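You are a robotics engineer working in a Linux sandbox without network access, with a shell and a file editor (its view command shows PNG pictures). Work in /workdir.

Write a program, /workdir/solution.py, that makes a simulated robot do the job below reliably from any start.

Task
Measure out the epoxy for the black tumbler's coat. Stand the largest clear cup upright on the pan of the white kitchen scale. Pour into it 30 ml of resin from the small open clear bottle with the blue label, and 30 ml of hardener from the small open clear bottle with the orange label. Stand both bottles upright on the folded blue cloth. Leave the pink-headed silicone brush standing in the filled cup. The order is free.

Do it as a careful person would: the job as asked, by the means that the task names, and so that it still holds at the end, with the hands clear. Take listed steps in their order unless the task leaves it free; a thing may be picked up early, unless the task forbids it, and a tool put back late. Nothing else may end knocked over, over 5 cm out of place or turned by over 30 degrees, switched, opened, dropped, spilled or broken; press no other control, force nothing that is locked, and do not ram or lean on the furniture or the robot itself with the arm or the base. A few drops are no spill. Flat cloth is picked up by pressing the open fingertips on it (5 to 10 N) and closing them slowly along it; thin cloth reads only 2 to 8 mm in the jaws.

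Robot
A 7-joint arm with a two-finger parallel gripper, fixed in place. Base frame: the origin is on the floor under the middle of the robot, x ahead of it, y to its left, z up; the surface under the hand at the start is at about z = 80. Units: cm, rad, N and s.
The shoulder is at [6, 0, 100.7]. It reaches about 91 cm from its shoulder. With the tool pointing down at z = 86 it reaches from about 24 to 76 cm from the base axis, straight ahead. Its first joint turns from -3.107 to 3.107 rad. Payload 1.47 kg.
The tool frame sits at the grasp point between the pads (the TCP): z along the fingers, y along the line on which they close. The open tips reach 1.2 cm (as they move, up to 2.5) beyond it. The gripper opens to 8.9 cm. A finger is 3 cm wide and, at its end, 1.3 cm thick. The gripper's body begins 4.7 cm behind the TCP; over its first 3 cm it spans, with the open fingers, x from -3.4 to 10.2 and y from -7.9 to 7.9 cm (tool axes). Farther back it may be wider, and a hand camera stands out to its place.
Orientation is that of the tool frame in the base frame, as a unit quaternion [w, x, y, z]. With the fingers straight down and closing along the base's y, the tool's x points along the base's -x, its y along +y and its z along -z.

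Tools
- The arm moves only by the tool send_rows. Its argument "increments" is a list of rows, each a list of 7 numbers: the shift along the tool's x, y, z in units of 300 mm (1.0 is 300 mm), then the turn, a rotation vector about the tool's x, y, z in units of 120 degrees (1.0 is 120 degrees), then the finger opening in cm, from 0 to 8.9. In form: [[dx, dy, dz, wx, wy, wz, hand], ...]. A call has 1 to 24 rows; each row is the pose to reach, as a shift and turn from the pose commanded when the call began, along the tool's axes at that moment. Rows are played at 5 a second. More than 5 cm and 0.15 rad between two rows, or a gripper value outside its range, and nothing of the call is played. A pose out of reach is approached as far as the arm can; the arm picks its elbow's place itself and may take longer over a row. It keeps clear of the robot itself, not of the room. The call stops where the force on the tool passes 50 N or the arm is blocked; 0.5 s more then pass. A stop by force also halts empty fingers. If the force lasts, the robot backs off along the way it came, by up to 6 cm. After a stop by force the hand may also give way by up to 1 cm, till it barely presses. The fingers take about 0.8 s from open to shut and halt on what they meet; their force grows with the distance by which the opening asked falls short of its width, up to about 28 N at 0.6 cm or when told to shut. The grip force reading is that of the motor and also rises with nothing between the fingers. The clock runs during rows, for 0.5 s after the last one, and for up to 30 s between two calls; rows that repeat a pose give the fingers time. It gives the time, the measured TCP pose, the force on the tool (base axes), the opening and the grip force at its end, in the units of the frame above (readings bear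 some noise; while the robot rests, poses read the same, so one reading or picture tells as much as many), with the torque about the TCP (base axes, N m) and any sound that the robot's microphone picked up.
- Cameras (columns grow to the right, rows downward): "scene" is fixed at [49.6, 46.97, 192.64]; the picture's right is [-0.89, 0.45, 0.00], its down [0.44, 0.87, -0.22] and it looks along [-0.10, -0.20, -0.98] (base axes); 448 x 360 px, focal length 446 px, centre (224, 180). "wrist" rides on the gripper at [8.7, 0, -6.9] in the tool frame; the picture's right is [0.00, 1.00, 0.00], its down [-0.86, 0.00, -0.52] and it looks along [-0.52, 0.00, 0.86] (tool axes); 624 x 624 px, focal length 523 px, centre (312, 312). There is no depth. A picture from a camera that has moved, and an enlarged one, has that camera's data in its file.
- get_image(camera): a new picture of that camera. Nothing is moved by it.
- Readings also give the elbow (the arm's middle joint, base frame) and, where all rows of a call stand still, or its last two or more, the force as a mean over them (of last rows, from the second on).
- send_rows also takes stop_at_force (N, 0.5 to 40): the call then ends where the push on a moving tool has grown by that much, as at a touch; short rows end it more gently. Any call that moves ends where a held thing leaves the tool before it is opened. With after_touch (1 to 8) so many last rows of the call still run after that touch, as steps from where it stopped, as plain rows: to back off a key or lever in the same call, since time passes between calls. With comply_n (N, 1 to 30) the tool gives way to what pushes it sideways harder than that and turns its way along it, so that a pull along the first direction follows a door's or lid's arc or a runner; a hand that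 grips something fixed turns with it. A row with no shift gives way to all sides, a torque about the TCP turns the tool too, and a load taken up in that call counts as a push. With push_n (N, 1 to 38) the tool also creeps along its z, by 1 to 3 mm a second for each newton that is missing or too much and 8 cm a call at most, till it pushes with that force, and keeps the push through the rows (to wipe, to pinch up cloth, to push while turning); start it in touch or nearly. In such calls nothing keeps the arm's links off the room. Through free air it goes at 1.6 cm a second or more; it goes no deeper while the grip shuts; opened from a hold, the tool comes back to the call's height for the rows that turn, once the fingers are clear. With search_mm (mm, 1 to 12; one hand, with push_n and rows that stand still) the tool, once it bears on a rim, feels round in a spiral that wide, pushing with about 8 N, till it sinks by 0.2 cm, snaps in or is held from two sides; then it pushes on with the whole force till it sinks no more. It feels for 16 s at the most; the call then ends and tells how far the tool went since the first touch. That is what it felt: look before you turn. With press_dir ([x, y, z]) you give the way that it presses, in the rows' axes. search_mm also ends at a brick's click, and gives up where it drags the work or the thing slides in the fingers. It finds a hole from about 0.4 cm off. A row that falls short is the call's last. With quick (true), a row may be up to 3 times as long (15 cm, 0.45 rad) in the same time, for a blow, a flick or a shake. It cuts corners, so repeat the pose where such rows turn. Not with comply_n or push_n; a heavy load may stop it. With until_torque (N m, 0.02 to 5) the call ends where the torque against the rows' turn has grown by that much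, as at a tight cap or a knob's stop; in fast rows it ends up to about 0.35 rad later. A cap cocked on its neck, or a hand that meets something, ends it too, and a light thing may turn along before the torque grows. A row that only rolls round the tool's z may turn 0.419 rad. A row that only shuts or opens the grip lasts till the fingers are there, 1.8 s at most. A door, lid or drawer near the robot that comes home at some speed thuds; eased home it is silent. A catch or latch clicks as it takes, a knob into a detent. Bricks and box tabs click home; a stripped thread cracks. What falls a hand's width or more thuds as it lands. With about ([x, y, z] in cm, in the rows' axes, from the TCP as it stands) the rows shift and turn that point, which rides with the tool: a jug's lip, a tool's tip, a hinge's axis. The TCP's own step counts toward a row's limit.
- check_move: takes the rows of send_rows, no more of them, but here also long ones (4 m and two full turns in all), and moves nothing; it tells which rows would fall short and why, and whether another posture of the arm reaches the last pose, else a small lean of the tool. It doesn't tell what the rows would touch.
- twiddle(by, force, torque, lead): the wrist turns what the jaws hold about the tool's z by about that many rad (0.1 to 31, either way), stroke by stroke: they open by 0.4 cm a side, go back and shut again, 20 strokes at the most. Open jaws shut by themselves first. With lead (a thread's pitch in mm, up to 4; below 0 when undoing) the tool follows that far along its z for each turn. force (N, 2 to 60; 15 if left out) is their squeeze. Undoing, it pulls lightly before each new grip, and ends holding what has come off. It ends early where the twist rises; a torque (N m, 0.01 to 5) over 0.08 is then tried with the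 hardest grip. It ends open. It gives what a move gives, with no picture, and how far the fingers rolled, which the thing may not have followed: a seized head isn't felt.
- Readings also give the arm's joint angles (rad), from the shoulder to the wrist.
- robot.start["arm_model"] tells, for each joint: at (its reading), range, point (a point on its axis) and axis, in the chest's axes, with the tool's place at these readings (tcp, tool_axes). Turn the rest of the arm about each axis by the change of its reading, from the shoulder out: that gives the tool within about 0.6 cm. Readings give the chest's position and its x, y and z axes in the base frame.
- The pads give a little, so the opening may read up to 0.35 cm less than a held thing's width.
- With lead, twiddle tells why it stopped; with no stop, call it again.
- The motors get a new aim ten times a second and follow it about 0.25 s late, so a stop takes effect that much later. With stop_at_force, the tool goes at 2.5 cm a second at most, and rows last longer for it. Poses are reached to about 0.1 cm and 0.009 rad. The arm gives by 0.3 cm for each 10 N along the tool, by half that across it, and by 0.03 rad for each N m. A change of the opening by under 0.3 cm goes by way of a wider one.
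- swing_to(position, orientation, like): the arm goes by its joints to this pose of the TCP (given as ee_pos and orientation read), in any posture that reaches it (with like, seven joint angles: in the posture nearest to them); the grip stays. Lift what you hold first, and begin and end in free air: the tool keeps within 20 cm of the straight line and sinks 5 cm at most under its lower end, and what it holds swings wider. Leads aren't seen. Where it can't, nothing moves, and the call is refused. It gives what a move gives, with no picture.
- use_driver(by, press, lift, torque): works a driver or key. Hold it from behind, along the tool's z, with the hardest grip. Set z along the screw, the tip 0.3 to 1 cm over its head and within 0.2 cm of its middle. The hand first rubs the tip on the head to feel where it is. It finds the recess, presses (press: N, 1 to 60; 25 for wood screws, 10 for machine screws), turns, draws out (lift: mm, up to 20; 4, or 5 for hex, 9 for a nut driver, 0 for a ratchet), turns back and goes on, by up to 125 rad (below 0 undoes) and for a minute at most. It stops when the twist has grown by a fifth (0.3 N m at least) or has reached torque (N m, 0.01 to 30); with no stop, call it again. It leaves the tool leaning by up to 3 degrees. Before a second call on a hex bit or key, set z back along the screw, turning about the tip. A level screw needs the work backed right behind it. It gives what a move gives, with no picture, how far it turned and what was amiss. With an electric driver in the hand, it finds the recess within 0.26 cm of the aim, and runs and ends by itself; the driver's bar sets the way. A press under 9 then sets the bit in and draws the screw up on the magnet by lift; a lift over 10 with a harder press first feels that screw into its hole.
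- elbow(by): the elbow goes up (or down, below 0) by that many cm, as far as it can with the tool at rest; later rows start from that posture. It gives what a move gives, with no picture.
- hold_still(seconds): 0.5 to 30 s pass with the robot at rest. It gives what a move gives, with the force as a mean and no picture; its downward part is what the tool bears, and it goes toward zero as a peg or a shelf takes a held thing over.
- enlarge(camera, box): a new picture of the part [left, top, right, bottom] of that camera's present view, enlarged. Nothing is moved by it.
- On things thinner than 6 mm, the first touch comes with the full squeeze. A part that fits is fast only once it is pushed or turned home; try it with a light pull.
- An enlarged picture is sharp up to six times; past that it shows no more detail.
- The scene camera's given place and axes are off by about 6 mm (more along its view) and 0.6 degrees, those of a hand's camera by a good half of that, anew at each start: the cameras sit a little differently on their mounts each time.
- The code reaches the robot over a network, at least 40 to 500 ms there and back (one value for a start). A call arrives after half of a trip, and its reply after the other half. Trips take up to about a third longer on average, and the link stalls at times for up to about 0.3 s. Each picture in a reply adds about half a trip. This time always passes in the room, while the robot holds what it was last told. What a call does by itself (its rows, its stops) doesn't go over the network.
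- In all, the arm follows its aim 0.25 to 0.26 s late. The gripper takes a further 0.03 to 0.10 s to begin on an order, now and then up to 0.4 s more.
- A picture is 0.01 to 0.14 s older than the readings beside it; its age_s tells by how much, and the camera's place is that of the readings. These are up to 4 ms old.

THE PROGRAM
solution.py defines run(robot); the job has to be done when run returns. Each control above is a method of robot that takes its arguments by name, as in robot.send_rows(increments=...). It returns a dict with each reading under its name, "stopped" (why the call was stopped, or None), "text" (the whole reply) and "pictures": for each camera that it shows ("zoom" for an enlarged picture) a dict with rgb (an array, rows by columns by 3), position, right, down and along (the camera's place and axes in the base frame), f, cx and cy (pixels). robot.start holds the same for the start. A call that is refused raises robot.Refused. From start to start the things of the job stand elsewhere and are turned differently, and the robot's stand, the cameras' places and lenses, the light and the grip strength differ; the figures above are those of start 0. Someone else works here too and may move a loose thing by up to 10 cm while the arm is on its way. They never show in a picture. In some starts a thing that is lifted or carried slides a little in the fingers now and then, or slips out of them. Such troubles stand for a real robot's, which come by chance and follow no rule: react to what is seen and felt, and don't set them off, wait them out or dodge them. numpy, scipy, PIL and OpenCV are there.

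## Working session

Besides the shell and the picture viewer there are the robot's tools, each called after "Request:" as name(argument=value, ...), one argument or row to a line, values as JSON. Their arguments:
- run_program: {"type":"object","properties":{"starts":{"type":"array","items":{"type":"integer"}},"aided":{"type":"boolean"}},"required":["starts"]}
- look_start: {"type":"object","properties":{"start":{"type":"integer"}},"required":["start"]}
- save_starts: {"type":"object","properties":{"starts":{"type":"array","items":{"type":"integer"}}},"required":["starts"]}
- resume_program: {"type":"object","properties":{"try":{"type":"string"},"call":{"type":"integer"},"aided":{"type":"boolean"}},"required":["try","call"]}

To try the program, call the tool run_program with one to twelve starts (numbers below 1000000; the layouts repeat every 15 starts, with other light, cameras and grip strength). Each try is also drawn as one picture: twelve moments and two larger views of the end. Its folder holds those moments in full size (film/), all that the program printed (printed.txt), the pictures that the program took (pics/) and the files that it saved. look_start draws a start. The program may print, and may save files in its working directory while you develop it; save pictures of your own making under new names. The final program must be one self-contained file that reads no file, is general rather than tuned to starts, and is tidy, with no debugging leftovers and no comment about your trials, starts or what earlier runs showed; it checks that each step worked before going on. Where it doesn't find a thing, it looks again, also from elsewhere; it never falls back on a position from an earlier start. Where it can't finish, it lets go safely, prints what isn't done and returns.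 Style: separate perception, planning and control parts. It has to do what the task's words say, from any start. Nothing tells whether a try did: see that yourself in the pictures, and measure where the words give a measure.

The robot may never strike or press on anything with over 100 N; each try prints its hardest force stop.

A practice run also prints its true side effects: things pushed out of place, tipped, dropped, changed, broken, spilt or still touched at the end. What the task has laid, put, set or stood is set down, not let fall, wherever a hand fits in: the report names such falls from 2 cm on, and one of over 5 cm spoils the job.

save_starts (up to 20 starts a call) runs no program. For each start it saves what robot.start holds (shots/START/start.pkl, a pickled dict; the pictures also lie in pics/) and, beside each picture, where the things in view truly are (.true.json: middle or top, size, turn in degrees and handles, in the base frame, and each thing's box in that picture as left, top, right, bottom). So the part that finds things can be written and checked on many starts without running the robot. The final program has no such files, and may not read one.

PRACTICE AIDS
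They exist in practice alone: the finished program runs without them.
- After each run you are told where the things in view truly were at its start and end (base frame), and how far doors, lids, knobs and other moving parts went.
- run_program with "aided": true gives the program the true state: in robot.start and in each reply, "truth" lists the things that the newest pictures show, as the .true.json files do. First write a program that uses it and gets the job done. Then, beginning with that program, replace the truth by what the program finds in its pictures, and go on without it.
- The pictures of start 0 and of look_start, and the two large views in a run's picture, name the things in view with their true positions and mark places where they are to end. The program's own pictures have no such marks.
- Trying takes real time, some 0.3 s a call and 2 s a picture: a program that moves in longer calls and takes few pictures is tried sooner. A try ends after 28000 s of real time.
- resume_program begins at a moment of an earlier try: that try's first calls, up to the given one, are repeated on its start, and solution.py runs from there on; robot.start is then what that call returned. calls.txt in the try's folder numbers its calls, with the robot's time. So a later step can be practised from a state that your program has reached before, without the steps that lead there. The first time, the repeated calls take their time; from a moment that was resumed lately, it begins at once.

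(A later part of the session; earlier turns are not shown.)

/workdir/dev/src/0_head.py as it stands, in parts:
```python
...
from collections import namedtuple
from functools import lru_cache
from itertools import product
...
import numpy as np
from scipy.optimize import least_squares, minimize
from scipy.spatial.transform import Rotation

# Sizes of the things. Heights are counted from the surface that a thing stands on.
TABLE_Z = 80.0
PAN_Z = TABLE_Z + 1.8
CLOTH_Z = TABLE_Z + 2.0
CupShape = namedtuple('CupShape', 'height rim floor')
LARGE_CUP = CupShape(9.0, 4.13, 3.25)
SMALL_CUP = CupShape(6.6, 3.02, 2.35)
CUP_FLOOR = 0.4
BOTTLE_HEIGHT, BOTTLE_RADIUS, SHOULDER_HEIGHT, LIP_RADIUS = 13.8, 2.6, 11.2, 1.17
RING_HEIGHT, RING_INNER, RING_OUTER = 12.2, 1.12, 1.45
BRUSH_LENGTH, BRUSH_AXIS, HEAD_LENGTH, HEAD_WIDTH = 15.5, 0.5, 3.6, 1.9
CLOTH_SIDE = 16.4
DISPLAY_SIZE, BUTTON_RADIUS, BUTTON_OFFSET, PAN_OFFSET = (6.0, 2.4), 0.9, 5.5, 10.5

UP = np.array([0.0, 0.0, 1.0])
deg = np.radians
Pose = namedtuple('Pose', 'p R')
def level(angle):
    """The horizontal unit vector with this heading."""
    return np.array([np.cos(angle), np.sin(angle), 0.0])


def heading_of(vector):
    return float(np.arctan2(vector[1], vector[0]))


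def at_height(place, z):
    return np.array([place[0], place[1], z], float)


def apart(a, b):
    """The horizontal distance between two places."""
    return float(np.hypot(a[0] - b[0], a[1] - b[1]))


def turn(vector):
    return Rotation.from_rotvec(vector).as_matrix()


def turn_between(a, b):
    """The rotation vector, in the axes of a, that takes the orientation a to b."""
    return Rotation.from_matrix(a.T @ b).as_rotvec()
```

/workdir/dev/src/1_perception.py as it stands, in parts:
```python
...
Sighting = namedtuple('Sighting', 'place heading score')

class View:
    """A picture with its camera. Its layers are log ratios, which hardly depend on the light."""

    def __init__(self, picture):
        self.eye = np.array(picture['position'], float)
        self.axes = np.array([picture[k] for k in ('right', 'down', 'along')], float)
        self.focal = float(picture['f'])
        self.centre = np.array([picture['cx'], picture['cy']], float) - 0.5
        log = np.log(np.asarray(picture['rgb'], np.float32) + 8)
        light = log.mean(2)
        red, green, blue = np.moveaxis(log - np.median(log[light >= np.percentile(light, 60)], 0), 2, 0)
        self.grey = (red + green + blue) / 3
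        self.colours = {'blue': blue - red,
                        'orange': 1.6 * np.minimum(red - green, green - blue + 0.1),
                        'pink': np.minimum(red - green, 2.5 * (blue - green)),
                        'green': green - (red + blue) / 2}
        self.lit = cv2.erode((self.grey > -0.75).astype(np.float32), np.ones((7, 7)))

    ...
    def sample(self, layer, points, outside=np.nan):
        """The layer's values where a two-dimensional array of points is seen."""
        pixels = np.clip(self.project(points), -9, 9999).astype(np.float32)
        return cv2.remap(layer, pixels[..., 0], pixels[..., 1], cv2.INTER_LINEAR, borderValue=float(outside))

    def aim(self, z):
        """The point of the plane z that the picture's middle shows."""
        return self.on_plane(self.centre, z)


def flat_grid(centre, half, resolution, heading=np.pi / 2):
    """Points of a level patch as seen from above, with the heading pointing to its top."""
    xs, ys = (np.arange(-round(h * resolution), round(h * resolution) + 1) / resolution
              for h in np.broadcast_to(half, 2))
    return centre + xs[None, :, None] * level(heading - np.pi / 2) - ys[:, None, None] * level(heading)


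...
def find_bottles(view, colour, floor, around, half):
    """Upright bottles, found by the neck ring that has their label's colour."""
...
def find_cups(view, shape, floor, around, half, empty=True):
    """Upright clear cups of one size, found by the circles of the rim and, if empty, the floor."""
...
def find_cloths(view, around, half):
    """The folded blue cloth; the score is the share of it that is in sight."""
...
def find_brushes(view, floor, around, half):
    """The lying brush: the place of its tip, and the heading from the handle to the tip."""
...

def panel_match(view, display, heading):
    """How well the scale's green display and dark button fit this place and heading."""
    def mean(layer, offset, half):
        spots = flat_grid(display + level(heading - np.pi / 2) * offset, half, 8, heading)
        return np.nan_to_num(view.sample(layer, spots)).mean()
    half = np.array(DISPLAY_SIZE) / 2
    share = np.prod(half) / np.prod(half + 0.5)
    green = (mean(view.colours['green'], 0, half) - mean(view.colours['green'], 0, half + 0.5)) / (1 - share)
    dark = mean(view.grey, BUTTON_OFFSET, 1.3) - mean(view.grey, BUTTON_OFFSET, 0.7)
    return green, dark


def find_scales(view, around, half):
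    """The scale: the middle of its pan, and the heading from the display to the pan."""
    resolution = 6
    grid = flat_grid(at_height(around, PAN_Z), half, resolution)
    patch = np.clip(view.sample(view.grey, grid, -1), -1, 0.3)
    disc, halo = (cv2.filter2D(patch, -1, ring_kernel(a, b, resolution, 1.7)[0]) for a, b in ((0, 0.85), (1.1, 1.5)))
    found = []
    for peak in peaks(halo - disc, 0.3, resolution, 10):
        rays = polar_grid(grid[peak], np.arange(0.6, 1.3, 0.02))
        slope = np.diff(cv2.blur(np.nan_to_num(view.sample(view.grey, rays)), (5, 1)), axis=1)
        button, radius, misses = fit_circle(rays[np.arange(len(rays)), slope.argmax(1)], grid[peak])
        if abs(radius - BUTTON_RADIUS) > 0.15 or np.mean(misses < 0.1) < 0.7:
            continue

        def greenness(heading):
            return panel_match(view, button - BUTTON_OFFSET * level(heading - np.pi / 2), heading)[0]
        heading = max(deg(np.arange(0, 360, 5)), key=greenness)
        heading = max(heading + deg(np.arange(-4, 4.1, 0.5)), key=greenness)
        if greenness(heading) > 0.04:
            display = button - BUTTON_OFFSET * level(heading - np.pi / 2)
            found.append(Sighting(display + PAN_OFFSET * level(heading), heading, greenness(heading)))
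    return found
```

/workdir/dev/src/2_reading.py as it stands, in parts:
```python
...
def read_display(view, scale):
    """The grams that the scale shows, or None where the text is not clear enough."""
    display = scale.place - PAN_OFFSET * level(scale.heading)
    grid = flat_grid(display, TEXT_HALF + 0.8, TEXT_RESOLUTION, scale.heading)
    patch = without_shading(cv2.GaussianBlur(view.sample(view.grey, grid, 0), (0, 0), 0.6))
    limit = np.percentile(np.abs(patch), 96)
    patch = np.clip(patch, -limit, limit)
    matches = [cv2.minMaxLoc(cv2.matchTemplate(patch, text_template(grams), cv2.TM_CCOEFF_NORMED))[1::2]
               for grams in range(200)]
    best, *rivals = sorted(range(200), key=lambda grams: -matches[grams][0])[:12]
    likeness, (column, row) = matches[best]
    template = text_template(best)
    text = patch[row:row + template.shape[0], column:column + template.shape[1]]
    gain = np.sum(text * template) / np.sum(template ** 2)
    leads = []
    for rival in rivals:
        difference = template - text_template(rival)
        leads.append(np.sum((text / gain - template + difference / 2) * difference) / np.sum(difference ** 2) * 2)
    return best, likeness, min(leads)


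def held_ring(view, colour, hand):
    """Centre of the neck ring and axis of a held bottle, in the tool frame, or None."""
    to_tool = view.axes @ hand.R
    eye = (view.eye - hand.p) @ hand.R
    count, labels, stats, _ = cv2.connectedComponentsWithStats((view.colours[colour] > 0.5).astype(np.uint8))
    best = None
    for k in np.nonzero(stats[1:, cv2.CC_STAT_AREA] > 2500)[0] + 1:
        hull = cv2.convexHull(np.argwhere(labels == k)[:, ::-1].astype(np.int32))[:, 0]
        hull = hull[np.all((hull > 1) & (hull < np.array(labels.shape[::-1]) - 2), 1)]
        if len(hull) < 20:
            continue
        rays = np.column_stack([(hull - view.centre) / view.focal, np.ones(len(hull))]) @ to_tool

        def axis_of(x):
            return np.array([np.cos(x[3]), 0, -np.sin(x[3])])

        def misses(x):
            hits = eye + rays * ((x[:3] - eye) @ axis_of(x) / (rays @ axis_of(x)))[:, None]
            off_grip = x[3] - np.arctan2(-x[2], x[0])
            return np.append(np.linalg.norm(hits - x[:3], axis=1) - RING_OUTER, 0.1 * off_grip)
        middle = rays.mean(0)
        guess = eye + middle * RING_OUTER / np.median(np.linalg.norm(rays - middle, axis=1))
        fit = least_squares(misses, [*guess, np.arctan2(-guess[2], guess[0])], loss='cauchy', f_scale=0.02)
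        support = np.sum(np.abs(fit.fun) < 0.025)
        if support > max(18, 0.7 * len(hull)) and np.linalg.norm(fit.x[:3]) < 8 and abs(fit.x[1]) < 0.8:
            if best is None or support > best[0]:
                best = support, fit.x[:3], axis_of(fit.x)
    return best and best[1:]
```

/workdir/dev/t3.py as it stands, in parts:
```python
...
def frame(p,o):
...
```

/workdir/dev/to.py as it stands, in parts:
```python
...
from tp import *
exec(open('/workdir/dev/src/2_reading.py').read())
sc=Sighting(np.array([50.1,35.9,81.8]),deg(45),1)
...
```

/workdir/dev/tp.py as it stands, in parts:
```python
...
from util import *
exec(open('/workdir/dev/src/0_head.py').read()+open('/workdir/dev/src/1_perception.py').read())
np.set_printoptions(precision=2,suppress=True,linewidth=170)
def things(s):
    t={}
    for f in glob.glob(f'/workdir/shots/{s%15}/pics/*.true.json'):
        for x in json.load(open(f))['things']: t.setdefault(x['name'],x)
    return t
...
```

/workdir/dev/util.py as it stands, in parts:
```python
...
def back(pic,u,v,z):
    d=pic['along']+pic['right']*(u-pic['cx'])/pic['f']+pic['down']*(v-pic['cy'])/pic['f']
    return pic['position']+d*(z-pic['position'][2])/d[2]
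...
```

```bash
cd /workdir; python3 - <<'E'
s=open('dev/src/1_perception.py').read()
s=s.replace('''    def __init__(self, picture):
        self.eye = np.array(picture['position'], float)
        self.axes = np.array([picture[k] for k in ('right', 'down', 'along')], float)
        self.focal''','''    def __init__(self, picture, mount=np.zeros(6)):
        axes = np.array([picture[k] for k in ('right', 'down', 'along')], float)
        self.eye, self.axes = remounted(np.array(picture['position'], float), axes, mount)
        self.focal''')
s=s.replace('''class View:''','''def remounted(eye, axes, mount):
    """A camera's place and axes after a shift and a turn on its mount, both in its own axes."""
    return eye + mount[:3] @ axes, turn(mount[3:]).T @ axes


class View:''')
s=s.replace('''    grid = flat_grid(at_height(around, PAN_Z), half, resolution)
    patch = np.clip(view.sample(view.grey''','''    grid = flat_grid(at_height(around, BUTTON_Z), half, resolution)
    patch = np.clip(view.sample(view.grey''')
a=s.index("def panel_match"); b=s.index("def find_scales")
s=s[:a]+'''def display_greenness(view, button, heading):
    """How much greener the display would be than its frame, if the scale had this heading."""
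    display = at_height(button, PAN_Z) - BUTTON_OFFSET * level(heading - np.pi / 2)
    half = np.array(DISPLAY_SIZE) / 2
    inner, outer = (view.sample(view.colours['green'], flat_grid(display, size, 8, heading), 0).mean()
                    for size in (half, half + 0.5))
    return (inner - outer) / (1 - np.prod(half) / np.prod(half + 0.5))


'''+s[b:]
a=s.index("\n        def greenness(heading):")
s=s[:a]+'''        greenness = partial(display_greenness, view, button)
        heading = max(deg(np.arange(0, 360, 5)), key=greenness)
        heading = max(heading + deg(np.arange(-4, 4.1, 0.5)), key=greenness)
        if greenness(heading) > 0.035:
            pan = button - BUTTON_OFFSET * level(heading - np.pi / 2) + PAN_OFFSET * level(heading)
            found.append(Sighting(at_height(pan, PAN_Z), heading, greenness(heading)))
    return found


def button_of(scale):
    return at_height(display_of(scale) + BUTTON_OFFSET * level(scale.heading - np.pi / 2), BUTTON_Z)


def display_of(scale):
    return scale.place - PAN_OFFSET * level(scale.heading)


def fit_mount(looks):
    """The camera's error on its mount, from (view, scale) pairs that should all show the scale in one place."""
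    def misses(x):
        rows = [x[:3] / 0.25, x[3:6] / deg(0.35)]
        for view, scale in looks:
            eye, axes = remounted(view.eye, view.axes, x[:6])
            marks = np.array([button_of(scale), display_of(scale)])
            rays = (marks - view.eye) @ view.axes.T @ axes
            button, display = eye + rays * (marks[:, 2:] - eye[2]) / rays[:, 2:]
            rows += [(button[:2] - x[6:8]) / 0.025, [np.cross(level(x[8]), button - display)[2] / 0.04]]
        return np.concatenate(rows)
    scale = looks[0][1]
    fit = least_squares(misses, [0, 0, 0, 0, 0, 0, *button_of(scale)[:2], scale.heading - np.pi / 2])
    return fit.x[:6] if np.abs(fit.fun[6:]).max() < 5 else None
'''
open('dev/src/1_perception.py','w').write(s)
s=open('dev/src/0_head.py').read()
s=s.replace("from functools import lru_cache","from functools import lru_cache, partial").replace("CLOTH_Z = TABLE_Z + 2.0","BUTTON_Z = PAN_Z + 0.25\nCLOTH_Z = TABLE_Z + 2.0").replace(", minimize","")
s=s.replace("DISPLAY_SIZE, BUTTON","SCALE_SIZE, SCALE_OFFSET = (17.0, 22.0), 1.8\nDISPLAY_SIZE, BUTTON")
open('dev/src/0_head.py','w').write(s)
s=open('dev/src/2_reading.py').read()
s=s.replace('''    display = scale.place - PAN_OFFSET * level(scale.heading)
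    grid = flat_grid(display,''','''    grid = flat_grid(display_of(scale),''')
s=s.replace("    return best, likeness, min(leads)\n","    return best if likeness > 0.75 and min(leads) > 0.35 else None\n")
s=s.replace("if support > max(18, 0.7 * len(hull)) and np.linalg.norm(fit.x[:3]) < 8 and abs(fit.x[1]) < 0.8:","if support > max(18, 0.7 * len(hull)) and 0 < fit.x[0] < 7 and abs(fit.x[1]) < 0.9 and -0.2 < fit.x[3] < 1.3:")
s=s.replace("best = support, fit.x[:3], axis_of(fit.x)","best = support, fit.x[:3], fit.x[3]")
s=s.replace('"""Centre of the neck ring and axis of a held bottle, in the tool frame, or None."""','"""A held bottle: its neck ring\'s centre in the tool frame and the hand\'s pitch that has it upright."""')
s+='''

def held_head(view, hand):
    """The rear end of a held brush's head in the tool frame, judged by its width, or None."""
    count, labels, stats, _ = cv2.connectedComponentsWithStats((view.colours['pink'] > 0.3).astype(np.uint8))
    if count < 2 or stats[1:, cv2.CC_STAT_AREA].max() < 1500:
        return None
    mask = labels == 1 + stats[1:, cv2.CC_STAT_AREA].argmax()
    rear = np.nonzero(mask.sum(1) > 15)[0].max()
    width = mask[max(0, rear - 70):rear].sum(1).max()
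    pixel = np.array([np.nonzero(mask[rear])[0].mean(), rear])
    ray = np.append((pixel - view.centre) / view.focal, 1) @ view.axes
    head = (view.eye + ray * view.focal * HEAD_WIDTH / width - hand.p) @ hand.R
    return head if abs(head[1]) < 2 and np.linalg.norm(head) < 14 else None


def shows_pink(view, place, radius):
    """Whether a piece of the brush's head is seen within a level circle."""
    spots = flat_grid(place, radius, 10)
    inside = np.linalg.norm(spots - place, axis=2) < radius
    return np.sum(inside & (view.sample(view.colours['pink'], spots, 0) > 0.15)) > 60


class World:
    """Where the things were last seen."""

    def __init__(self):
        self.things = {}
        self.small_cups = []
        self.mount = np.zeros(6)

    def lies_on(self, name, place, margin=0.0):
        """Whether a place is on the scale or the cloth, at least the margin inside its outline."""
        if name not in self.things:
            return False
        middle, heading, _ = self.things[name]
        size = (CLOTH_SIDE, CLOTH_SIDE)
        if name == 'scale':
            middle, size = middle - SCALE_OFFSET * level(heading), SCALE_SIZE
        offset = [(place - middle) @ level(heading - np.pi / 2), (place - middle) @ level(heading)]
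        return bool(np.all(np.abs(offset) < np.array(size) / 2 - margin))

    def floor_at(self, place):
        return PAN_Z if self.lies_on('scale', place) else CLOTH_Z if self.lies_on('cloth', place) else TABLE_Z

    def sightings(self, view, name):
        around = view.aim(TABLE_Z + 6)
        half = min(35.0, 0.9 * np.linalg.norm(around - view.eye))
        if name == 'scale':
            return find_scales(view, around, half)
        if name == 'cloth':
            return find_cloths(view, around, half + 5)
        found = []
        for floor in (TABLE_Z, PAN_Z, CLOTH_Z):
            if name == 'cup':
                candidates = find_cups(view, LARGE_CUP, floor, around, half, empty=floor != PAN_Z)
            elif name == 'brush':
                candidates = find_brushes(view, floor, around, half)
            else:
                candidates = find_bottles(view, LABELS[name], floor, around, half)
            found += [one for one in candidates if self.floor_at(one.place) == floor]
        return found

    def update(self, view, names):
        """Look for these things in a view; gives the names of those that it shows."""
        seen = set()
        for name in names:
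            best = max(self.sightings(view, name), key=lambda one: one.score, default=None)
            if best is None:
                continue
            cut_off = name == 'cloth' and best.score < 0.88
            if not cut_off:
                seen.add(name)
            if not cut_off or name not in self.things or apart(best.place, self.things[name].place) > 6:
                self.things[name] = best
        return seen

    def note_small_cups(self, view):
        for cup in find_cups(view, SMALL_CUP, TABLE_Z, view.aim(TABLE_Z + 6), 30):
            others = [self.things[name].place for name in ('cup', *LABELS) if name in self.things]
            if cup.score > 0.6 and all(apart(cup.place, other) > 5 for other in others):
                self.small_cups = [old for old in self.small_cups if apart(old, cup.place) > 4] + [cup.place]

    def obstacles(self, but):
        """Upright cylinders (place, radius, top) round the tall things other than the named one."""
        found = [(place, SMALL_CUP.rim, TABLE_Z + SMALL_CUP.height) for place in self.small_cups]
        for name, (place, _, _) in self.things.items():
            if name == 'cup' != but:
                found.append((place, LARGE_CUP.rim, place[2] + LARGE_CUP.height))
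            elif name in LABELS and name != but:
                found.append((place, BOTTLE_RADIUS, place[2] + SHOULDER_HEIGHT))
                found.append((place, RING_OUTER, place[2] + BOTTLE_HEIGHT))
        return found
'''
open('dev/src/2_reading.py','w').write(s)
s=open('dev/src/0_head.py').read()
s=s.replace("# Sizes of","LABELS = {'resin': 'blue', 'hardener': 'orange'}\nTHINGS = ('scale', 'cloth', 'cup', 'resin', 'hardener', 'brush')\n\n# Sizes of")
open('dev/src/0_head.py','w').write(s)
E
cat > dev/src/3_planning.py <<'E'


# ======================================================================================
# Planning
# ======================================================================================

SHOULDER = np.array([6.0, 0.0, 0.0])
CRUISE_Z = TABLE_Z + 25.0
CAMERA_DOWN = deg(59)
BOTTLE_PITCH, BOTTLE_GRIP = deg(30), 7.5
BRUSH_PITCH, BRUSH_GRIP, BRUSH_LEAN = deg(62), 11.6, deg(30)
PAD_CORNER = np.array([-1.5, 0.0, 2.45])

# A way to take or leave a thing: the hand's pose there, the vector from it to where the hand
# waits, the opening of the fingers round the thing, and how awkward it is for the arm.
Approach = namedtuple('Approach', 'pose back opening cost')
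# How a thing sits in the hand: a point of it in the tool frame, and the pitch that has it as it stood.
Hold = namedtuple('Hold', 'point pitch')


def bearing(place):
    return heading_of(place - SHOULDER)


def hand_turn(heading, pitch):
    """The fingers point along the heading and this far below the horizon, with the camera above."""
    z = level(heading) * np.cos(pitch) - UP * np.sin(pitch)
    x = level(heading) * np.sin(pitch) + UP * np.cos(pitch)
    return np.column_stack([x, np.cross(z, x), z])


def hand_heading(pose):
    return heading_of(np.cross(UP, pose.R[:, 1]))


def swerve_of(pose):
    """How far the hand's heading is turned from the arm's."""
    return (hand_heading(pose) - bearing(pose.p) + np.pi) % (2 * np.pi) - np.pi


def shifted(pose, vector):
    return Pose(pose.p + vector, pose.R)


def aloft(pose):
    return Pose(at_height(pose.p, max(pose.p[2], CRUISE_Z)), pose.R)


def line(start, end, step=3.5, swivel=0.12):
    """Poses along the straight line, no farther from each other than the step and the swivel."""
    vector = turn_between(start.R, end.R)
    count = int(np.ceil(max(np.linalg.norm(end.p - start.p) / step, np.linalg.norm(vector) / swivel, 1)))
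    return [Pose(start.p + (end.p - start.p) * share, start.R @ turn(vector * share))
            for share in np.arange(1, count + 1) / count]


def view_pose(target, z, swerve=0.0, pitch=CAMERA_DOWN):
    """A pose within easy reach from which the camera looks down on the target."""
    heading = bearing(target) + swerve
    place = target - 6.0 * level(heading)
    reach = np.clip(apart(place, SHOULDER), 38, 70)
    return Pose(at_height(SHOULDER + reach * level(bearing(place)), z), hand_turn(heading, pitch))


def search_poses():
    """Views of the workplace: first one sweep over it, then its sides, its near and its far part."""
    rounds = [((85, 57, 29, 1), 52, 54), ((-27, 110), 52, 54), ((95, 71, 43, 15, -13), 42, 59),
              ((-10, 15, 40, 65, 90), 64, 48)]
    return [[Pose(at_height(SHOULDER + reach * level(deg(angle)), TABLE_Z + 38), hand_turn(deg(angle), deg(pitch)))
             for angle in angles] for angles, reach, pitch in rounds]


def calibration_poses(scale):
    """Views of the scale's button from differently turned hands, near and far, in several parts of the picture."""
    poses = []
    for swerve, height, ahead, aside in ((-70, 24, 5, 0), (-35, 42, 12, 12), (0, 24, 6, -7), (35, 42, 12, -12),
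                                         (70, 24, 0, 0)):
        heading = bearing(scale.place) + deg(swerve)
        target = button_of(scale) - ahead * level(heading) + aside * level(heading + np.pi / 2)
        poses.append(view_pose(target, TABLE_Z + height, deg(swerve)))
    return poses


def box_points(xs, ys, zs):
    return np.array(list(product(*(np.linspace(a, b, int(np.ceil((b - a) / 2.2)) + 1) for a, b in (xs, ys, zs)))))


@lru_cache(maxsize=None)
def hand_points(opening):
    """Points in the tool frame that fill the fingers, the gripper's body and the wrist."""
    gap = opening / 2
    fingers = [box_points((-1.5, 1.5), ys, (-4.7, 2.4)) for ys in ((gap, gap + 1.4), (-gap - 1.4, -gap))]
    return np.vstack(fingers + [box_points((-3.4, 10.2), (-7.9, 7.9), (-7.7, -4.7)),
                                box_points((-7, 5), (-6, 6), (-19, -11)),
                                box_points((-9, -3), (-10, 10), (-28, -23))])


def room(points, obstacles):
    """The least distance from the points to the obstacles; below zero where they overlap."""
    least = np.inf
    for place, radius, top in obstacles:
        side, above = np.hypot(*(points[:, :2] - place[:2]).T) - radius, points[:, 2] - top
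        least = min(least, np.where((side > 0) & (above > 0), np.hypot(side, above), np.maximum(side, above)).min())
    return least


def ranked(approaches, obstacles):
    """The approaches with the best first: room round the hand counts most, then ease."""
    def cost(approach):
        points = hand_points(approach.opening) @ approach.pose.R.T + approach.pose.p
        gap = room(np.vstack([points + approach.back * share for share in (0, 0.33, 0.67, 1)]), obstacles)
        return approach.cost + max(0.0, 3.0 - gap) ** 2
    return sorted(approaches, key=cost)


def cup_grasps(cup):
    """Pinches of the cup's wall at the rim, with the pads leaning as the wall does."""
    for swerve, pitch, side in product(range(-80, 81, 20), (65, 50, 80), (1, -1)):
        heading = bearing(cup.place) + deg(swerve)
        place = cup.place + side * 3.9 * level(heading - np.pi / 2) - 0.5 * level(heading) + 8.6 * UP
        pose = Pose(place, turn(level(heading) * side * deg(5)) @ hand_turn(heading, deg(pitch)))
        yield Approach(pose, 7 * UP, 4.0, abs(swerve) / 50 + abs(pitch - 65) / 20)


def cup_landings(grasp, foot, pan):
    """Ways to stand the held cup, whose foot is given in the tool frame, on the pan."""
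    for swerve in range(-80, 81, 20):
        R = turn(UP * (bearing(pan) + deg(swerve) - hand_heading(grasp))) @ grasp.R
        yield Approach(Pose(pan - R @ foot, R), 7 * UP, 4.0, abs(deg(swerve) - swerve_of(grasp)) + abs(swerve) / 100)


def side_cost(swerve, side):
    """A nearly level hand is best turned well aside, where the wrist is not stretched, and stays on its side."""
    return abs(abs(swerve) - 50) / 30 + (2.5 if swerve * side < 0 else 0)


def bottle_grasps(bottle, scale):
    """Grasps round the bottle's body, if possible from the side away from the scale."""
    side = np.sign(bearing(scale.place) - bearing(bottle.place))
    for swerve in (*range(-90, -29, 10), *range(30, 91, 10)):
        R = hand_turn(bearing(bottle.place) + deg(swerve), BOTTLE_PITCH)
        yield Approach(Pose(bottle.place + BOTTLE_GRIP * UP, R), -9 * R[:, 2], 7.6, side_cost(swerve, side))


def bottle_point(hold, height, forward=0.0):
    """The point of a held bottle at this height over its foot and this far before its axis, in the tool frame."""
    return hold.point + np.array([forward, 0, height - RING_HEIGHT]) @ hand_turn(0, hold.pitch)


def bottle_landings(hold, cloth, side, taken):
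    """Ways to stand the held bottle on the cloth; the first bottle leaves the nearer places free."""
    for k, swerve in product(range(8), (*range(-80, -29, 10), *range(30, 81, 10))):
        offset = level(cloth.heading + k * np.pi / 4) * (4.9 if k % 2 else 3.8)
        spot = cloth.place + offset
        if all(apart(spot, other) > 2 * BOTTLE_RADIUS + 1.5 for other in taken):
            R = hand_turn(bearing(spot) + deg(swerve), hold.pitch)
            far = offset @ level(bearing(spot) + deg(70)) * (-1 if taken else 1)
            yield Approach(Pose(spot - R @ bottle_point(hold, 0), R), -9 * R[:, 2], 7.6,
                           side_cost(swerve, side) - far / 4)


def pour_headings(scale, side):
    """Headings for pouring, best first. Near the scale's own, the hand's camera sees the display through the cup."""
    def cost(heading):
        swerve = np.degrees(heading - bearing(scale.place))
        return (abs(np.degrees(abs(heading - scale.heading)) - 25) / 10 + max(0, 27 - abs(swerve)) / 4
                + (3 if swerve * side < 0 else 0))
    return sorted(bearing(scale.place) + deg([*range(-60, -19, 4), *range(20, 61, 4)]), key=cost)


def pour_pose(hold, cup, heading, tilt, nudge=(0.0, 0.0)):
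    """The bottle is tilted forward by so many degrees; its lip comes in over the cup as it tilts."""
    before = np.interp(tilt, (0, 30, 50, 65, 75), (9.0, 6.0, 3.5, 2.0, 1.5)) - nudge[0]
    above = np.interp(tilt, (0, 30, 50, 65, 78, 90), (16.0, 11.5, 7.5, 5.0, 3.4, 2.6)) + nudge[1]
    lip = cup - before * level(heading) + (LARGE_CUP.height + above) * UP
    R = hand_turn(heading, hold.pitch + deg(tilt))
    return Pose(lip - R @ bottle_point(hold, BOTTLE_HEIGHT, LIP_RADIUS), R)


def brush_grasp(brush):
    """A pinch of the handle with the pads' lowest corner at the surface that the brush lies on."""
    R = hand_turn(brush.heading, BRUSH_PITCH)
    return Approach(Pose(brush.place - BRUSH_GRIP * level(brush.heading) - R @ PAD_CORNER, R), 6 * UP, 3.4, 0.0)


def brush_landings(hold, cup):
    """Ways to stand the held brush, whose tip the hold gives, on the cup's floor, leaning toward the rim."""
    for swerve in range(-60, 61, 15):
        heading = bearing(cup) + deg(swerve)
        R = hand_turn(heading, hold.pitch + np.pi / 2 - BRUSH_LEAN)
        tip = cup + 1.9 * level(heading) + (CUP_FLOOR + 0.3) * UP
        yield Approach(Pose(tip - R @ hold.point, R), 11 * UP, 2.8, abs(swerve - 15) / 50)


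class Dose:
    """Chooses the tilt of each short pour, and learns from the scale at which tilt the flow begins."""

    GRAMS_PER_DEGREE, DEGREES_PER_GRAM = 1.7, 0.15

    def __init__(self, grams):
        self.target, self.tare, self.poured = grams, None, 0
        self.onset, self.flowing = 84.5, False

    @property
    def done(self):
        return self.poured >= self.target - 1

    def excess(self, grams):
        """How far past the onset a pour must go to give these grams."""
        return self.DEGREES_PER_GRAM * (self.poured + grams / 2) + grams / self.GRAMS_PER_DEGREE

    def next_tilt(self):
        missing = self.target - self.poured
        grams = missing - 0.2 if missing <= 4.5 else min(12 if self.flowing else 7, 0.7 * missing)
        return self.onset + self.excess(grams)

    def learn(self, tilt, shown):
        grams = shown - self.tare - self.poured
        if grams > 0:
            self.onset += (0.7 if self.flowing else 1) * (tilt - self.excess(grams) - self.onset)
        else:
            self.onset = tilt - self.excess(0)
        self.flowing = self.flowing or grams > 2
        self.poured += grams
E
cat > dev/src/4_control.py <<'E'


# ======================================================================================
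# Control
# ======================================================================================

WIDE_OPEN, MAX_ROWS = 8.9, 24


class Setback(Exception):
    """A step did not go as it should."""


class Arm:
    """Moves the hand through poses in the base frame."""

    def __init__(self, robot):
        self.robot, self.reply, self.order = robot, robot.start, WIDE_OPEN

    @property
    def pose(self):
        w, x, y, z = self.reply['orientation']
        return Pose(np.array(self.reply['ee_pos'], float), Rotation.from_quat([x, y, z, w]).as_matrix())

    @property
    def opening(self):
        return self.reply['opening']

    def rows(self, poses):
        now = self.pose
        return [[*map(float, (pose.p - now.p) @ now.R / 30), *map(float, turn_between(now.R, pose.R) / deg(120)),
                 float(self.order)] for pose in poses]

    def reaches(self, poses):
        return not self.robot.check_move(increments=self.rows(poses)).get('would fall short')

    def follow(self, poses):
        """Play the poses, five a second."""
        for first in range(0, len(poses), MAX_ROWS):
            part = poses[first:first + MAX_ROWS]
            self.reply = self.robot.send_rows(increments=self.rows(part))
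            if self.reply['stopped']:
                raise Setback(self.reply['stopped'])
            if np.linalg.norm(self.pose.p - part[-1].p) > 1.5:
                raise Setback('the arm fell short of its aim')

    def move(self, *waypoints, step=3.5):
        starts = [self.pose, *waypoints]
        self.follow([pose for start, end in zip(starts, waypoints) for pose in line(start, end, step)])

    def settle(self, pose, step=3.5):
        """Move to a pose, and make up for what the arm misses it by."""
        self.move(pose, step=step)
        if np.linalg.norm(self.pose.p - pose.p) > 0.15:
            self.move(pose)

    def rise(self):
        if self.pose.p[2] < CRUISE_Z - 1:
            self.move(aloft(self.pose))

    def swing(self, pose):
        """Take the empty hand to a pose high over the table, with the elbow up and the wrist unwound."""
        self.rise()
        x, y, z, w = map(float, Rotation.from_matrix(pose.R).as_quat())
        try:
            self.reply = self.robot.swing_to(position=[*map(float, pose.p)], orientation=[w, x, y, z],
                                             like=[bearing(pose.p), 0, 0, 1.5, 0, 1.2, 0])
        except self.robot.Refused:
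            self.move(pose)
        if self.reply['stopped']:
            raise Setback(self.reply['stopped'])

    def grip(self, opening):
        self.order = opening
        self.reply = self.robot.send_rows(increments=[[0, 0, 0, 0, 0, 0, float(opening)]] * 2)

    def lower_to_touch(self, z, force=3.0):
        """Go down until something bears, slowly near the height z, where that should be. Tells if it did."""
        now = self.pose
        heights = [*np.arange(now.p[2], z + 0.8, -0.45)[1:], *np.arange(min(now.p[2], z + 0.8), z - 0.9, -0.15)[1:]]
        for first in range(0, len(heights), MAX_ROWS):
            poses = [Pose(at_height(now.p, height), now.R) for height in heights[first:first + MAX_ROWS]]
            self.reply = self.robot.send_rows(increments=self.rows(poses), stop_at_force=force)
            if self.reply['stopped']:
                return True
        return False

    def wait(self, seconds):
        self.reply = self.robot.hold_still(seconds=seconds)

    def picture(self):
        return self.robot.get_image(camera='wrist')['pictures']['wrist']
E
cat > dev/src/5_job.py <<'E'


# ======================================================================================
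# The job
# ======================================================================================

# 30 ml of either part weigh a little over 30 g.
GRAMS = {'resin': 31.0, 'hardener': 30.6}
GRIP_WIDTHS = {'cup': (0.3, 1.8), 'resin': (4.6, 5.7), 'hardener': (4.6, 5.7), 'brush': (0.45, 1.5)}


class Job:
    def __init__(self, robot):
        self.arm, self.world = Arm(robot), World()
        self.doses = {name: Dose(grams) for name, grams in GRAMS.items()}
        self.view = None
        self.held = None
        self.grasp = None
        self.hidden_at = {}
        self.weight_without_brush = None

    # ---- looking

    def look(self, *names):
        """Take a picture and find the named things in it, or all; gives the names of those seen."""
        self.view = View(self.arm.picture(), self.world.mount)
        seen = self.world.update(self.view, names or [name for name in THINGS if name != self.held])
        if not names:
            self.world.note_small_cups(self.view)
        return seen

    def go_look(self, pose):
        self.arm.order = WIDE_OPEN
        self.arm.swing(pose)
        if self.arm.opening < WIDE_OPEN - 1:
            self.arm.grip(WIDE_OPEN)
        return self.look()

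    def search(self, names):
        """Sweep over the workplace until these things have been seen; gives those that were not."""
        missing = set(names)
        for poses in search_poses():
            for pose in poses:
                missing -= self.go_look(pose)
            if not missing:
                break
        return missing

    def glimpse(self, name):
        """Look for a thing round its last place, from above and from aside; tells if it was seen well."""
        for height, swerve in ((26, 0), (38, 0), (28, 40), (28, -40)):
            target = self.middle_of(name)
            if name in self.go_look(view_pose(target, TABLE_Z + height + (6 if name == 'cloth' else 0), deg(swerve))):
                if apart(self.middle_of(name), target) < 5:
                    return True
        return False

    def middle_of(self, name):
        place, heading, _ = self.world.things[name]
        return place - level(heading) * {'scale': PAN_OFFSET * 0.7, 'brush': BRUSH_LENGTH / 2}.get(name, 0)

    def locate(self, name):
        """Where a thing is now."""
        if not (name in self.world.things and self.glimpse(name)):
            if self.search([name]) or not self.glimpse(name):
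                raise Setback(f'the {name} is not to be seen')
        return self.world.things[name]

    def calibrate(self):
        """Find how the hand's camera sits on its mount by viewing the scale from several sides."""
        for _ in range(2):
            looks = []
            for pose in calibration_poses(self.locate('scale')):
                self.arm.swing(pose)
                if self.look('scale'):
                    looks.append((self.view, self.world.things['scale']))
            mount = fit_mount(looks) if len(looks) >= 3 else None
            if mount is not None:
                self.world.mount = mount
                return

    def weigh(self):
        """Read the scale with the empty hand; the cup and the scale are found anew on the way."""
        self.locate('scale')
        for swerve in (30, -30, 60, -60, None):
            grams = read_display(self.view, self.world.things['scale'])
            if grams is not None or swerve is None:
                return grams
            self.go_look(view_pose(display_of(self.world.things['scale']), CRUISE_Z, deg(swerve)))

    # ---- taking and leaving

    def choose(self, approaches, name):
        """The best of the approaches that the arm can make from where it is."""
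        for approach in ranked(approaches, self.world.obstacles(but=name))[:25]:
            waiting = shifted(approach.pose, approach.back)
            if self.arm.reaches([aloft(waiting), waiting, approach.pose, aloft(approach.pose)]):
                return approach
        raise Setback(f'the arm finds no way with the {name}')

    def drift(self, name, expected, needed=True):
        """Look whether a thing is still where it was; gives the small correction that the picture shows."""
        if self.look(name):
            now = self.world.things[name]
            turned = abs(np.sin(now.heading - expected.heading)) if name == 'brush' else 0
            if apart(now.place, expected.place) > 1.5 or turned > 0.1:
                raise Setback(f'the {name} has been moved')
            return now.place - expected.place
        if needed and apart(self.hidden_at.get(name, SHOULDER), expected.place) > 1:
            self.hidden_at[name] = expected.place
            raise Setback(f'the {name} is not where it was')
        return np.zeros(3)

    def reach_for(self, name, sighting, approach):
        """Bring the open fingers to just before a thing, checking on the way that it stays put."""
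        self.arm.order = approach.opening
        waiting = shifted(approach.pose, approach.back)
        self.arm.move(aloft(waiting))
        correction = self.drift(name, sighting)
        self.arm.settle(shifted(waiting, correction))
        sighting = sighting._replace(place=sighting.place + correction)
        correction = correction + self.drift(name, sighting)
        return approach._replace(pose=shifted(approach.pose, correction))

    def take(self, name, approach):
        """Shut the fingers on a thing."""
        self.grasp = approach._replace(pose=self.arm.pose)
        self.held = name
        self.arm.grip(0)
        self.check_grip()

    def has_grip(self):
        least, most = GRIP_WIDTHS[self.held]
        return least < self.arm.opening < most

    def check_grip(self):
        if not self.has_grip():
            raise Setback(f'the {self.held} is not in the fingers')

    def lift(self):
        self.arm.move(shifted(self.arm.pose, 2 * UP), step=1.0)
        self.check_grip()
        self.arm.move(aloft(self.arm.pose), step=2.5)
        self.check_grip()

    def set_down(self, approach, force=3.0):
        """Lower the held thing from above until it bears, let go and back away."""
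        self.arm.settle(shifted(approach.pose, 2.5 * UP), step=2.5)
        self.check_grip()
        if not self.arm.lower_to_touch(approach.pose.p[2], force):
            raise Setback(f'nothing bears the {self.held}')
        self.let_go(approach)

    def let_go(self, approach):
        self.arm.grip(approach.opening)
        self.held = None
        self.arm.move(shifted(self.arm.pose, approach.back), step=2.0)
        self.arm.rise()

    def make_safe(self):
        """After a setback: put what is still held back where it was taken, and lift the hand clear."""
        self.arm.wait(0.5)
        if self.held and self.has_grip():
            self.arm.rise()
            self.arm.move(Pose(self.arm.pose.p, turn(UP * (hand_heading(self.arm.pose) - hand_heading(self.grasp.pose)))
                               @ self.grasp.pose.R))
            self.arm.move(aloft(self.grasp.pose), shifted(self.grasp.pose, 4 * UP))
            self.arm.lower_to_touch(self.grasp.pose.p[2])
        if self.held:
            self.let_go(self.grasp)
        self.arm.rise()

    # ---- the cup

    def cup_is_on_pan(self):
        self.locate('scale')
        return 'cup' in self.look('cup') and apart(*(self.world.things[name].place for name in ('cup', 'scale'))) < 2.5

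    def move_cup(self):
        cup = self.locate('cup')
        approach = self.reach_for('cup', cup, self.choose(cup_grasps(cup), 'cup'))
        foot = (self.world.things['cup'].place - approach.pose.p) @ approach.pose.R
        self.arm.settle(approach.pose, step=1.5)
        self.take('cup', approach)
        self.lift()
        for _ in range(3):
            scale = self.world.things['scale']
            landing = self.choose(cup_landings(approach.pose, foot, scale.place), 'cup')
            self.arm.move(aloft(landing.pose))
            self.look('scale')
            if apart(scale.place, self.world.things['scale'].place) < 1:
                break
        self.set_down(landing)

    # ---- the bottles

    def bottle_is_on_cloth(self, name):
        self.locate('cloth')
        return self.world.lies_on('cloth', self.locate(name).place, margin=BOTTLE_RADIUS - 0.5)

    def bottle_hold(self, hold):
        """How the bottle sits in the hand in the last picture; small changes of its tilt are only noise."""
        seen = held_ring(self.view, LABELS[self.held], self.arm.pose)
        if seen is None:
            return hold
        ring, pitch = seen[0] * [1, 0, 1], seen[1] - self.pitch_bias
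        slid = np.linalg.norm(ring - hold.point) > 0.15 or abs(pitch - hold.pitch) > deg(4)
        return Hold(ring, pitch if abs(pitch - hold.pitch) > deg(2) else hold.pitch) if slid else hold

    def take_bottle(self, name):
        bottle = self.locate(name)
        approach = self.reach_for(name, bottle, self.choose(bottle_grasps(bottle, self.world.things['scale']), name))
        self.arm.settle(approach.pose, step=1.5)
        self.take(name, approach)
        self.look(name)
        hand = self.arm.pose
        hold = Hold((bottle.place + RING_HEIGHT * UP - hand.p) @ hand.R * [1, 0, 1], BOTTLE_PITCH)
        seen = held_ring(self.view, LABELS[name], hand)
        self.pitch_bias = seen[1] - BOTTLE_PITCH if seen else 0.0
        hold = self.bottle_hold(hold)
        self.lift()
        return hold

    def come_to_cup(self, hold):
        """Bring the upright bottle beside the cup; gives the cup's place, the heading and the hold."""
        scale = self.world.things['scale']
        for _ in range(4):
            cup = self.world.things['cup'].place
            heading = next((heading for heading in pour_headings(scale, swerve_of(self.arm.pose))[:12]
                            if self.arm.reaches([aloft(pour_pose(hold, cup, heading, 0)),
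                                                 *(pour_pose(hold, cup, heading, tilt) for tilt in (0, 30, 65, 105))])),
                           None)
            if heading is None:
                raise Setback('the arm cannot pour there')
            station = pour_pose(hold, cup, heading, 0)
            self.arm.move(aloft(self.arm.pose), aloft(station), station)
            self.check_grip()
            if not self.look('cup') or self.world.things['cup'].place[2] != PAN_Z:
                raise Setback('the cup is not on the scale')
            hold = self.bottle_hold(hold)
            if apart(cup, self.world.things['cup'].place) < 1.5:
                return self.world.things['cup'].place, heading, hold
        raise Setback('the cup keeps moving')

    def tilt(self, at, start, end):
        self.arm.follow([at(tilt) for tilt in np.linspace(start, end, int(abs(end - start) / 5) + 2)[1:]])

    def read_tilted(self, at, rest, least, most):
        """Read the scale while the bottle rests just short of pouring, or else from farther back."""
        scale = self.world.things['scale']
        for tilt in (rest, rest - 4, 58, 48, 30):
            if tilt != rest:
                self.tilt(at, rest, tilt)
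            self.look('none')
            grams = read_display(self.view, scale)
            if tilt != rest:
                self.tilt(at, tilt, rest)
            if grams is not None and least <= grams <= most:
                return grams
        raise Setback('the scale cannot be read')

    def pour(self, dose, hold):
        """Pour in short tilts, reading the scale after each, until the dose is in the cup."""
        cup, heading, hold = self.come_to_cup(hold)

        def at(tilt, nudge=(0.0, 0.0)):
            return pour_pose(hold, cup, heading, tilt, nudge)
        rest = 0.0
        try:
            for _ in range(14):
                tilt = dose.next_tilt()
                if dose.done or tilt > 115:
                    break
                if rest < tilt - 15:
                    self.tilt(at, rest, tilt - 9)
                rest = tilt - 9
                self.arm.follow([at(tilt - 6), at(tilt - 4), at(tilt - 2), *[at(tilt)] * 11, at(tilt - 4), at(rest),
                                 at(rest, (0.5, -0.25)), *[at(rest, (1.0, -0.5))] * 7])
                self.check_grip()
                shown = dose.tare + dose.poured
                dose.learn(tilt, self.read_tilted(at, rest, shown - 3, shown + 45))
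                hold = self.bottle_hold(hold)
        finally:
            tilted = np.degrees(np.arctan2(-self.arm.pose.R[2, 2], self.arm.pose.R[2, 0]) - hold.pitch)
            self.tilt(at, tilted, 0)
        return hold

    def stand_on_cloth(self, hold):
        name, side = self.held, swerve_of(self.arm.pose)
        taken = [self.world.things[other].place for other in LABELS
                 if other != name and self.world.lies_on('cloth', self.world.things[other].place, -2)]
        self.look('none')
        hold = self.bottle_hold(hold)
        self.arm.rise()
        for _ in range(4):
            cloth = self.world.things['cloth']
            landing = self.choose(bottle_landings(hold, cloth, side, taken), name)
            outlook = aloft(shifted(landing.pose, -9 * level(hand_heading(landing.pose))))
            self.arm.move(shifted(outlook, 3 * UP))
            self.check_grip()
            self.look('cloth')
            if apart(cloth.place, self.world.things['cloth'].place) < 1.5:
                break
        self.arm.move(aloft(landing.pose))
        self.world.things[name] = Sighting(landing.pose.p + landing.pose.R @ bottle_point(hold, 0), 0.0, 1.0)
        self.set_down(landing)

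    def use_bottle(self, name):
        """Pour what is still missing from a bottle and stand it on the cloth."""
        dose = self.doses[name]
        if not dose.done:
            if not self.cup_is_on_pan():
                self.move_cup()
            shown = self.weigh()
            if shown is None:
                raise Setback('the scale cannot be read')
            if dose.tare is None:
                dose.tare = shown
            dose.poured = shown - dose.tare
        hold = self.take_bottle(name)
        if not dose.done:
            hold = self.pour(dose, hold)
        self.stand_on_cloth(hold)

    # ---- the brush

    def brush_is_in_cup(self):
        if self.weight_without_brush is None:
            return False
        cup = self.locate('cup')
        if shows_pink(self.view, cup.place + 2 * UP, LARGE_CUP.floor):
            return True
        return (self.weigh() or 0) > self.weight_without_brush + 3

    def brush_hold(self, hold, pinch):
        """The brush's tip and slant in the hand, after any slip that a new picture shows."""
        self.look('none')
        head = held_head(self.view, self.arm.pose)
        if head is None:
            raise Setback('the brush has turned in the fingers')
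        if self.head_bias is None:
            self.head_bias = head - (hold.point - HEAD_LENGTH * hand_turn(0, hold.pitch)[0])
        head = head - self.head_bias
        along = (head - pinch) / np.linalg.norm(head - pinch)
        return Hold(head + HEAD_LENGTH * along, float(np.arctan2(along[0], along[2])))

    def move_brush(self):
        self.weight_without_brush = self.weigh() or np.inf
        self.locate('cup')
        brush = self.locate('brush')
        approach = self.reach_for('brush', brush, self.choose([brush_grasp(brush)], 'brush'))
        tip = self.world.things['brush'].place + BRUSH_AXIS * UP
        self.arm.settle(shifted(approach.pose, 1.2 * UP), step=1.5)
        self.arm.lower_to_touch(approach.pose.p[2])
        self.arm.move(Pose(at_height(approach.pose.p, self.touch_z(approach) + 0.15), approach.pose.R))
        self.take('brush', approach)
        hand = self.arm.pose
        hold = Hold((tip - hand.p) @ hand.R * [1, 0, 1], BRUSH_PITCH)
        pinch = hold.point - BRUSH_GRIP * hand_turn(0, BRUSH_PITCH)[0]
        self.head_bias = None
        self.brush_hold(hold, pinch)
        self.lift()
        cup = self.world.things['cup']
        self.arm.move(view_pose(cup.place - 3 * level(bearing(cup.place)), CRUISE_Z, deg(15), BRUSH_PITCH))
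        cup = cup.place + self.drift('cup', cup)
        landing = self.choose(brush_landings(self.brush_hold(hold, pinch), cup), 'cup')
        self.arm.move(aloft(shifted(landing.pose, landing.back)))
        landing = self.choose(brush_landings(self.brush_hold(hold, pinch), cup), 'cup')
        self.arm.settle(shifted(landing.pose, landing.back))
        self.arm.settle(shifted(landing.pose, 2 * UP), step=1.5)
        self.arm.lower_to_touch(landing.pose.p[2] + 0.5, 2.0)
        self.let_go(landing._replace(back=-7 * landing.pose.R[:, 2]))

    def touch_z(self, approach):
        return max(self.arm.pose.p[2], approach.pose.p[2] - 0.3)

    # ---- the whole

    def steps(self):
        """What is to be done, how to tell that it is, and how to do it."""
        yield 'the cup stands on the scale', self.cup_is_on_pan, self.move_cup
        for name, dose in self.doses.items():
            yield (f'the {name} is poured and its bottle stands on the cloth',
                   lambda name=name, dose=dose: dose.done and self.bottle_is_on_cloth(name),
                   partial(self.use_bottle, name))
        yield 'the brush stands in the cup', self.brush_is_in_cup, self.move_brush

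    def achieve(self, is_done, do, tries=6):
        for remaining in range(tries, -1, -1):
            try:
                if is_done():
                    return True
                if remaining:
                    do()
            except (Setback, self.arm.robot.Refused) as setback:
                print(f'Setback: {setback}')
                self.make_safe()
        return False

    def work(self):
        """Do the job; gives what is not done."""
        self.search(THINGS)
        self.calibrate()
        return [aim for aim, is_done, do in self.steps() if not self.achieve(is_done, do)]


def run(robot):
    job = Job(robot)
    undone = job.work()
    print('; '.join(f'{name}: {dose.poured} g' for name, dose in job.doses.items()))
    print('Not done: ' + '; '.join(undone) if undone else 'Done.')
E
python3 - <<'E'
s=open('/workdir/dev/src/5_job.py').read()
s=s.replace("self.look('none')","self.snap()").replace("        self.look(name)\n        hand = self.arm.pose","        self.snap()\n        hand = self.arm.pose")
s=s.replace('''    def look(self, *names):''','''    def snap(self):
        self.view = View(self.arm.picture(), self.world.mount)

    def look(self, *names):''').replace('''"""
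        self.view = View(self.arm.picture(), self.world.mount)
        seen''','''"""
        self.snap()
        seen''')
open('/workdir/dev/src/5_job.py','w').write(s)
E
cat > dev/build.py <<'E'
import sys,glob
s=''.join(open(f).read() for f in sorted(glob.glob('/workdir/dev/src/[0-9]_*.py')))
for extra in sys.argv[1:]: s+='\n\n'+open(f'/workdir/dev/{extra}.py').read()
open('/workdir/solution.py','w').write(s)
compile(s,'solution.py','exec'); print(len(s.splitlines()),'lines')
E
cat > dev/log.py <<'E'
# ---- dev logging (never in the final file)
import time as _time, json as _json, traceback as _tb
np.set_printoptions(precision=2,suppress=True,linewidth=200)
_LOG=open('log.txt','w'); _TN={'cup':'large mixing cup','resin':'fast resin bottle','hardener':'fast hardener bottle','cloth':'folded cleaning cloth','scale':'kitchen scale pan','brush':'silicone brush'}
_truth={}; _n=[0]
def L(*a): print(*a,file=_LOG,flush=True)
class _Robot:
    def __init__(s,r): s._r=r; s.start=r.start; s.Refused=r.Refused
    def __getattr__(s,k):
        f=getattr(s._r,k)
        def g(**kw):
            _n[0]+=1
            try: r=f(**kw)
            except s.Refused as e: L(f'  #{_n[0]} {k} REFUSED',e); raise
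            t=r.get('truth')
            if t:
                if isinstance(t,dict): t=t.get('things',t)
                for x in t: _truth[x['name']]=x
            if k in('send_rows','swing_to','hold_still'):
                L(f"  #{_n[0]} {k[:5]} n={len(kw.get('increments',[]))} t={r['time_s']} p={r['ee_pos']} o={r['opening']} F={r['wrist_force']} q={np.array(r['joint angles'])}",r['stopped'] or '',r.get('sound') or '')
            elif k=='check_move' and r.get('would fall short'): L(f'  #{_n[0]} check',str(r.get('would fall short'))[:200])
            elif k=='get_image': L(f'  #{_n[0]} image')
            return r
        return g
def _wrap(cls,name,show=True):
    f=getattr(cls,name)
    def g(self,*a,**k):
        L('>',name,*[x for x in a if isinstance(x,(str,int,float))])
        r=f(self,*a,**k)
        if show and r is not None: L('<',name,r if not isinstance(r,Approach) else (r.pose.p,round(np.degrees(swerve_of(r.pose))),round(r.cost,2)))
        return r
    setattr(cls,name,g)
for _m in 'calibrate weigh choose take lift set_down make_safe cup_is_on_pan move_cup bottle_is_on_cloth bottle_hold take_bottle come_to_cup read_tilted stand_on_cloth brush_is_in_cup brush_hold move_brush search drift'.split():
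    if hasattr(Job,_m): _wrap(Job,_m)
_upd=World.update
def _update(self,view,names):
    t0=_time.process_time(); seen=_upd(self,view,names); o=[]
    for n in seen:
        s=self.things[n]; x=_truth.get(_TN[n]); e=''
        if x:
            c=np.array(x.get('centre',x.get('top')),float)
            if n=='brush': c=c+7.75*level(deg(x['yaw']+90))
            e=f' err={apart(c,s.place):.2f}'
        o.append(f'{n} {s.place} s={s.score:.2f}{e}')
    L('    saw',' | '.join(o),'' if len(names)>2 else f'(of {names})',f'{_time.process_time()-t0:.1f}s'); return seen
World.update=_update
_fm=fit_mount
def fit_mount(looks):
    m=_fm(looks); L('MOUNT',len(looks),m is not None and (m[:3],np.degrees(m[3:]))); return m
_learn=Dose.learn
def _l(self,tilt,shown):
    _learn(self,tilt,shown); L(f'POUR tilt={tilt:.1f} shown={shown} poured={self.poured} onset={self.onset:.1f}')
Dose.learn=_l
_run=run
def run(robot):
    try: _run(_Robot(robot))
    except Exception: L(_tb.format_exc()); print(_tb.format_exc()[-700:])
E
cat > dev/nopour.py <<'E'
# ---- dev: go through the motions, tilt only a little
def _pour(self,dose,hold):
    cup,heading,hold=self.come_to_cup(hold)
    dose.poured=31
    return hold
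Job.pour=_pour
E
python3 dev/build.py log nopour; python3 dev/tp.py scale | head -3
```

```text
1305 lines
1 scale 0:+0.02,-0.09 h44.50 s0.06 | 3:+0.08,+0.06 h45.50 s0.06
3 scale 0:-0.32,+0.24 h44.50 s0.05 | 2:-0.00,+0.39 h45.50 s0.06 | 3:+0.28,+0.17 h45.00 s0.05
4 scale 0:+0.08,-0.25 h44.00 s0.06 | 2:-0.26,-0.03 h45.50 s0.06 | 3:-0.21,+0.25 h45.00 s0.05
```

```bash
cd /workdir; sed -i 's/BUTTON_Z = PAN_Z + 0.25/BUTTON_Z = PAN_Z + 0.1/' dev/src/0_head.py; python3 dev/build.py log nopour
```

```text
1305 lines
```

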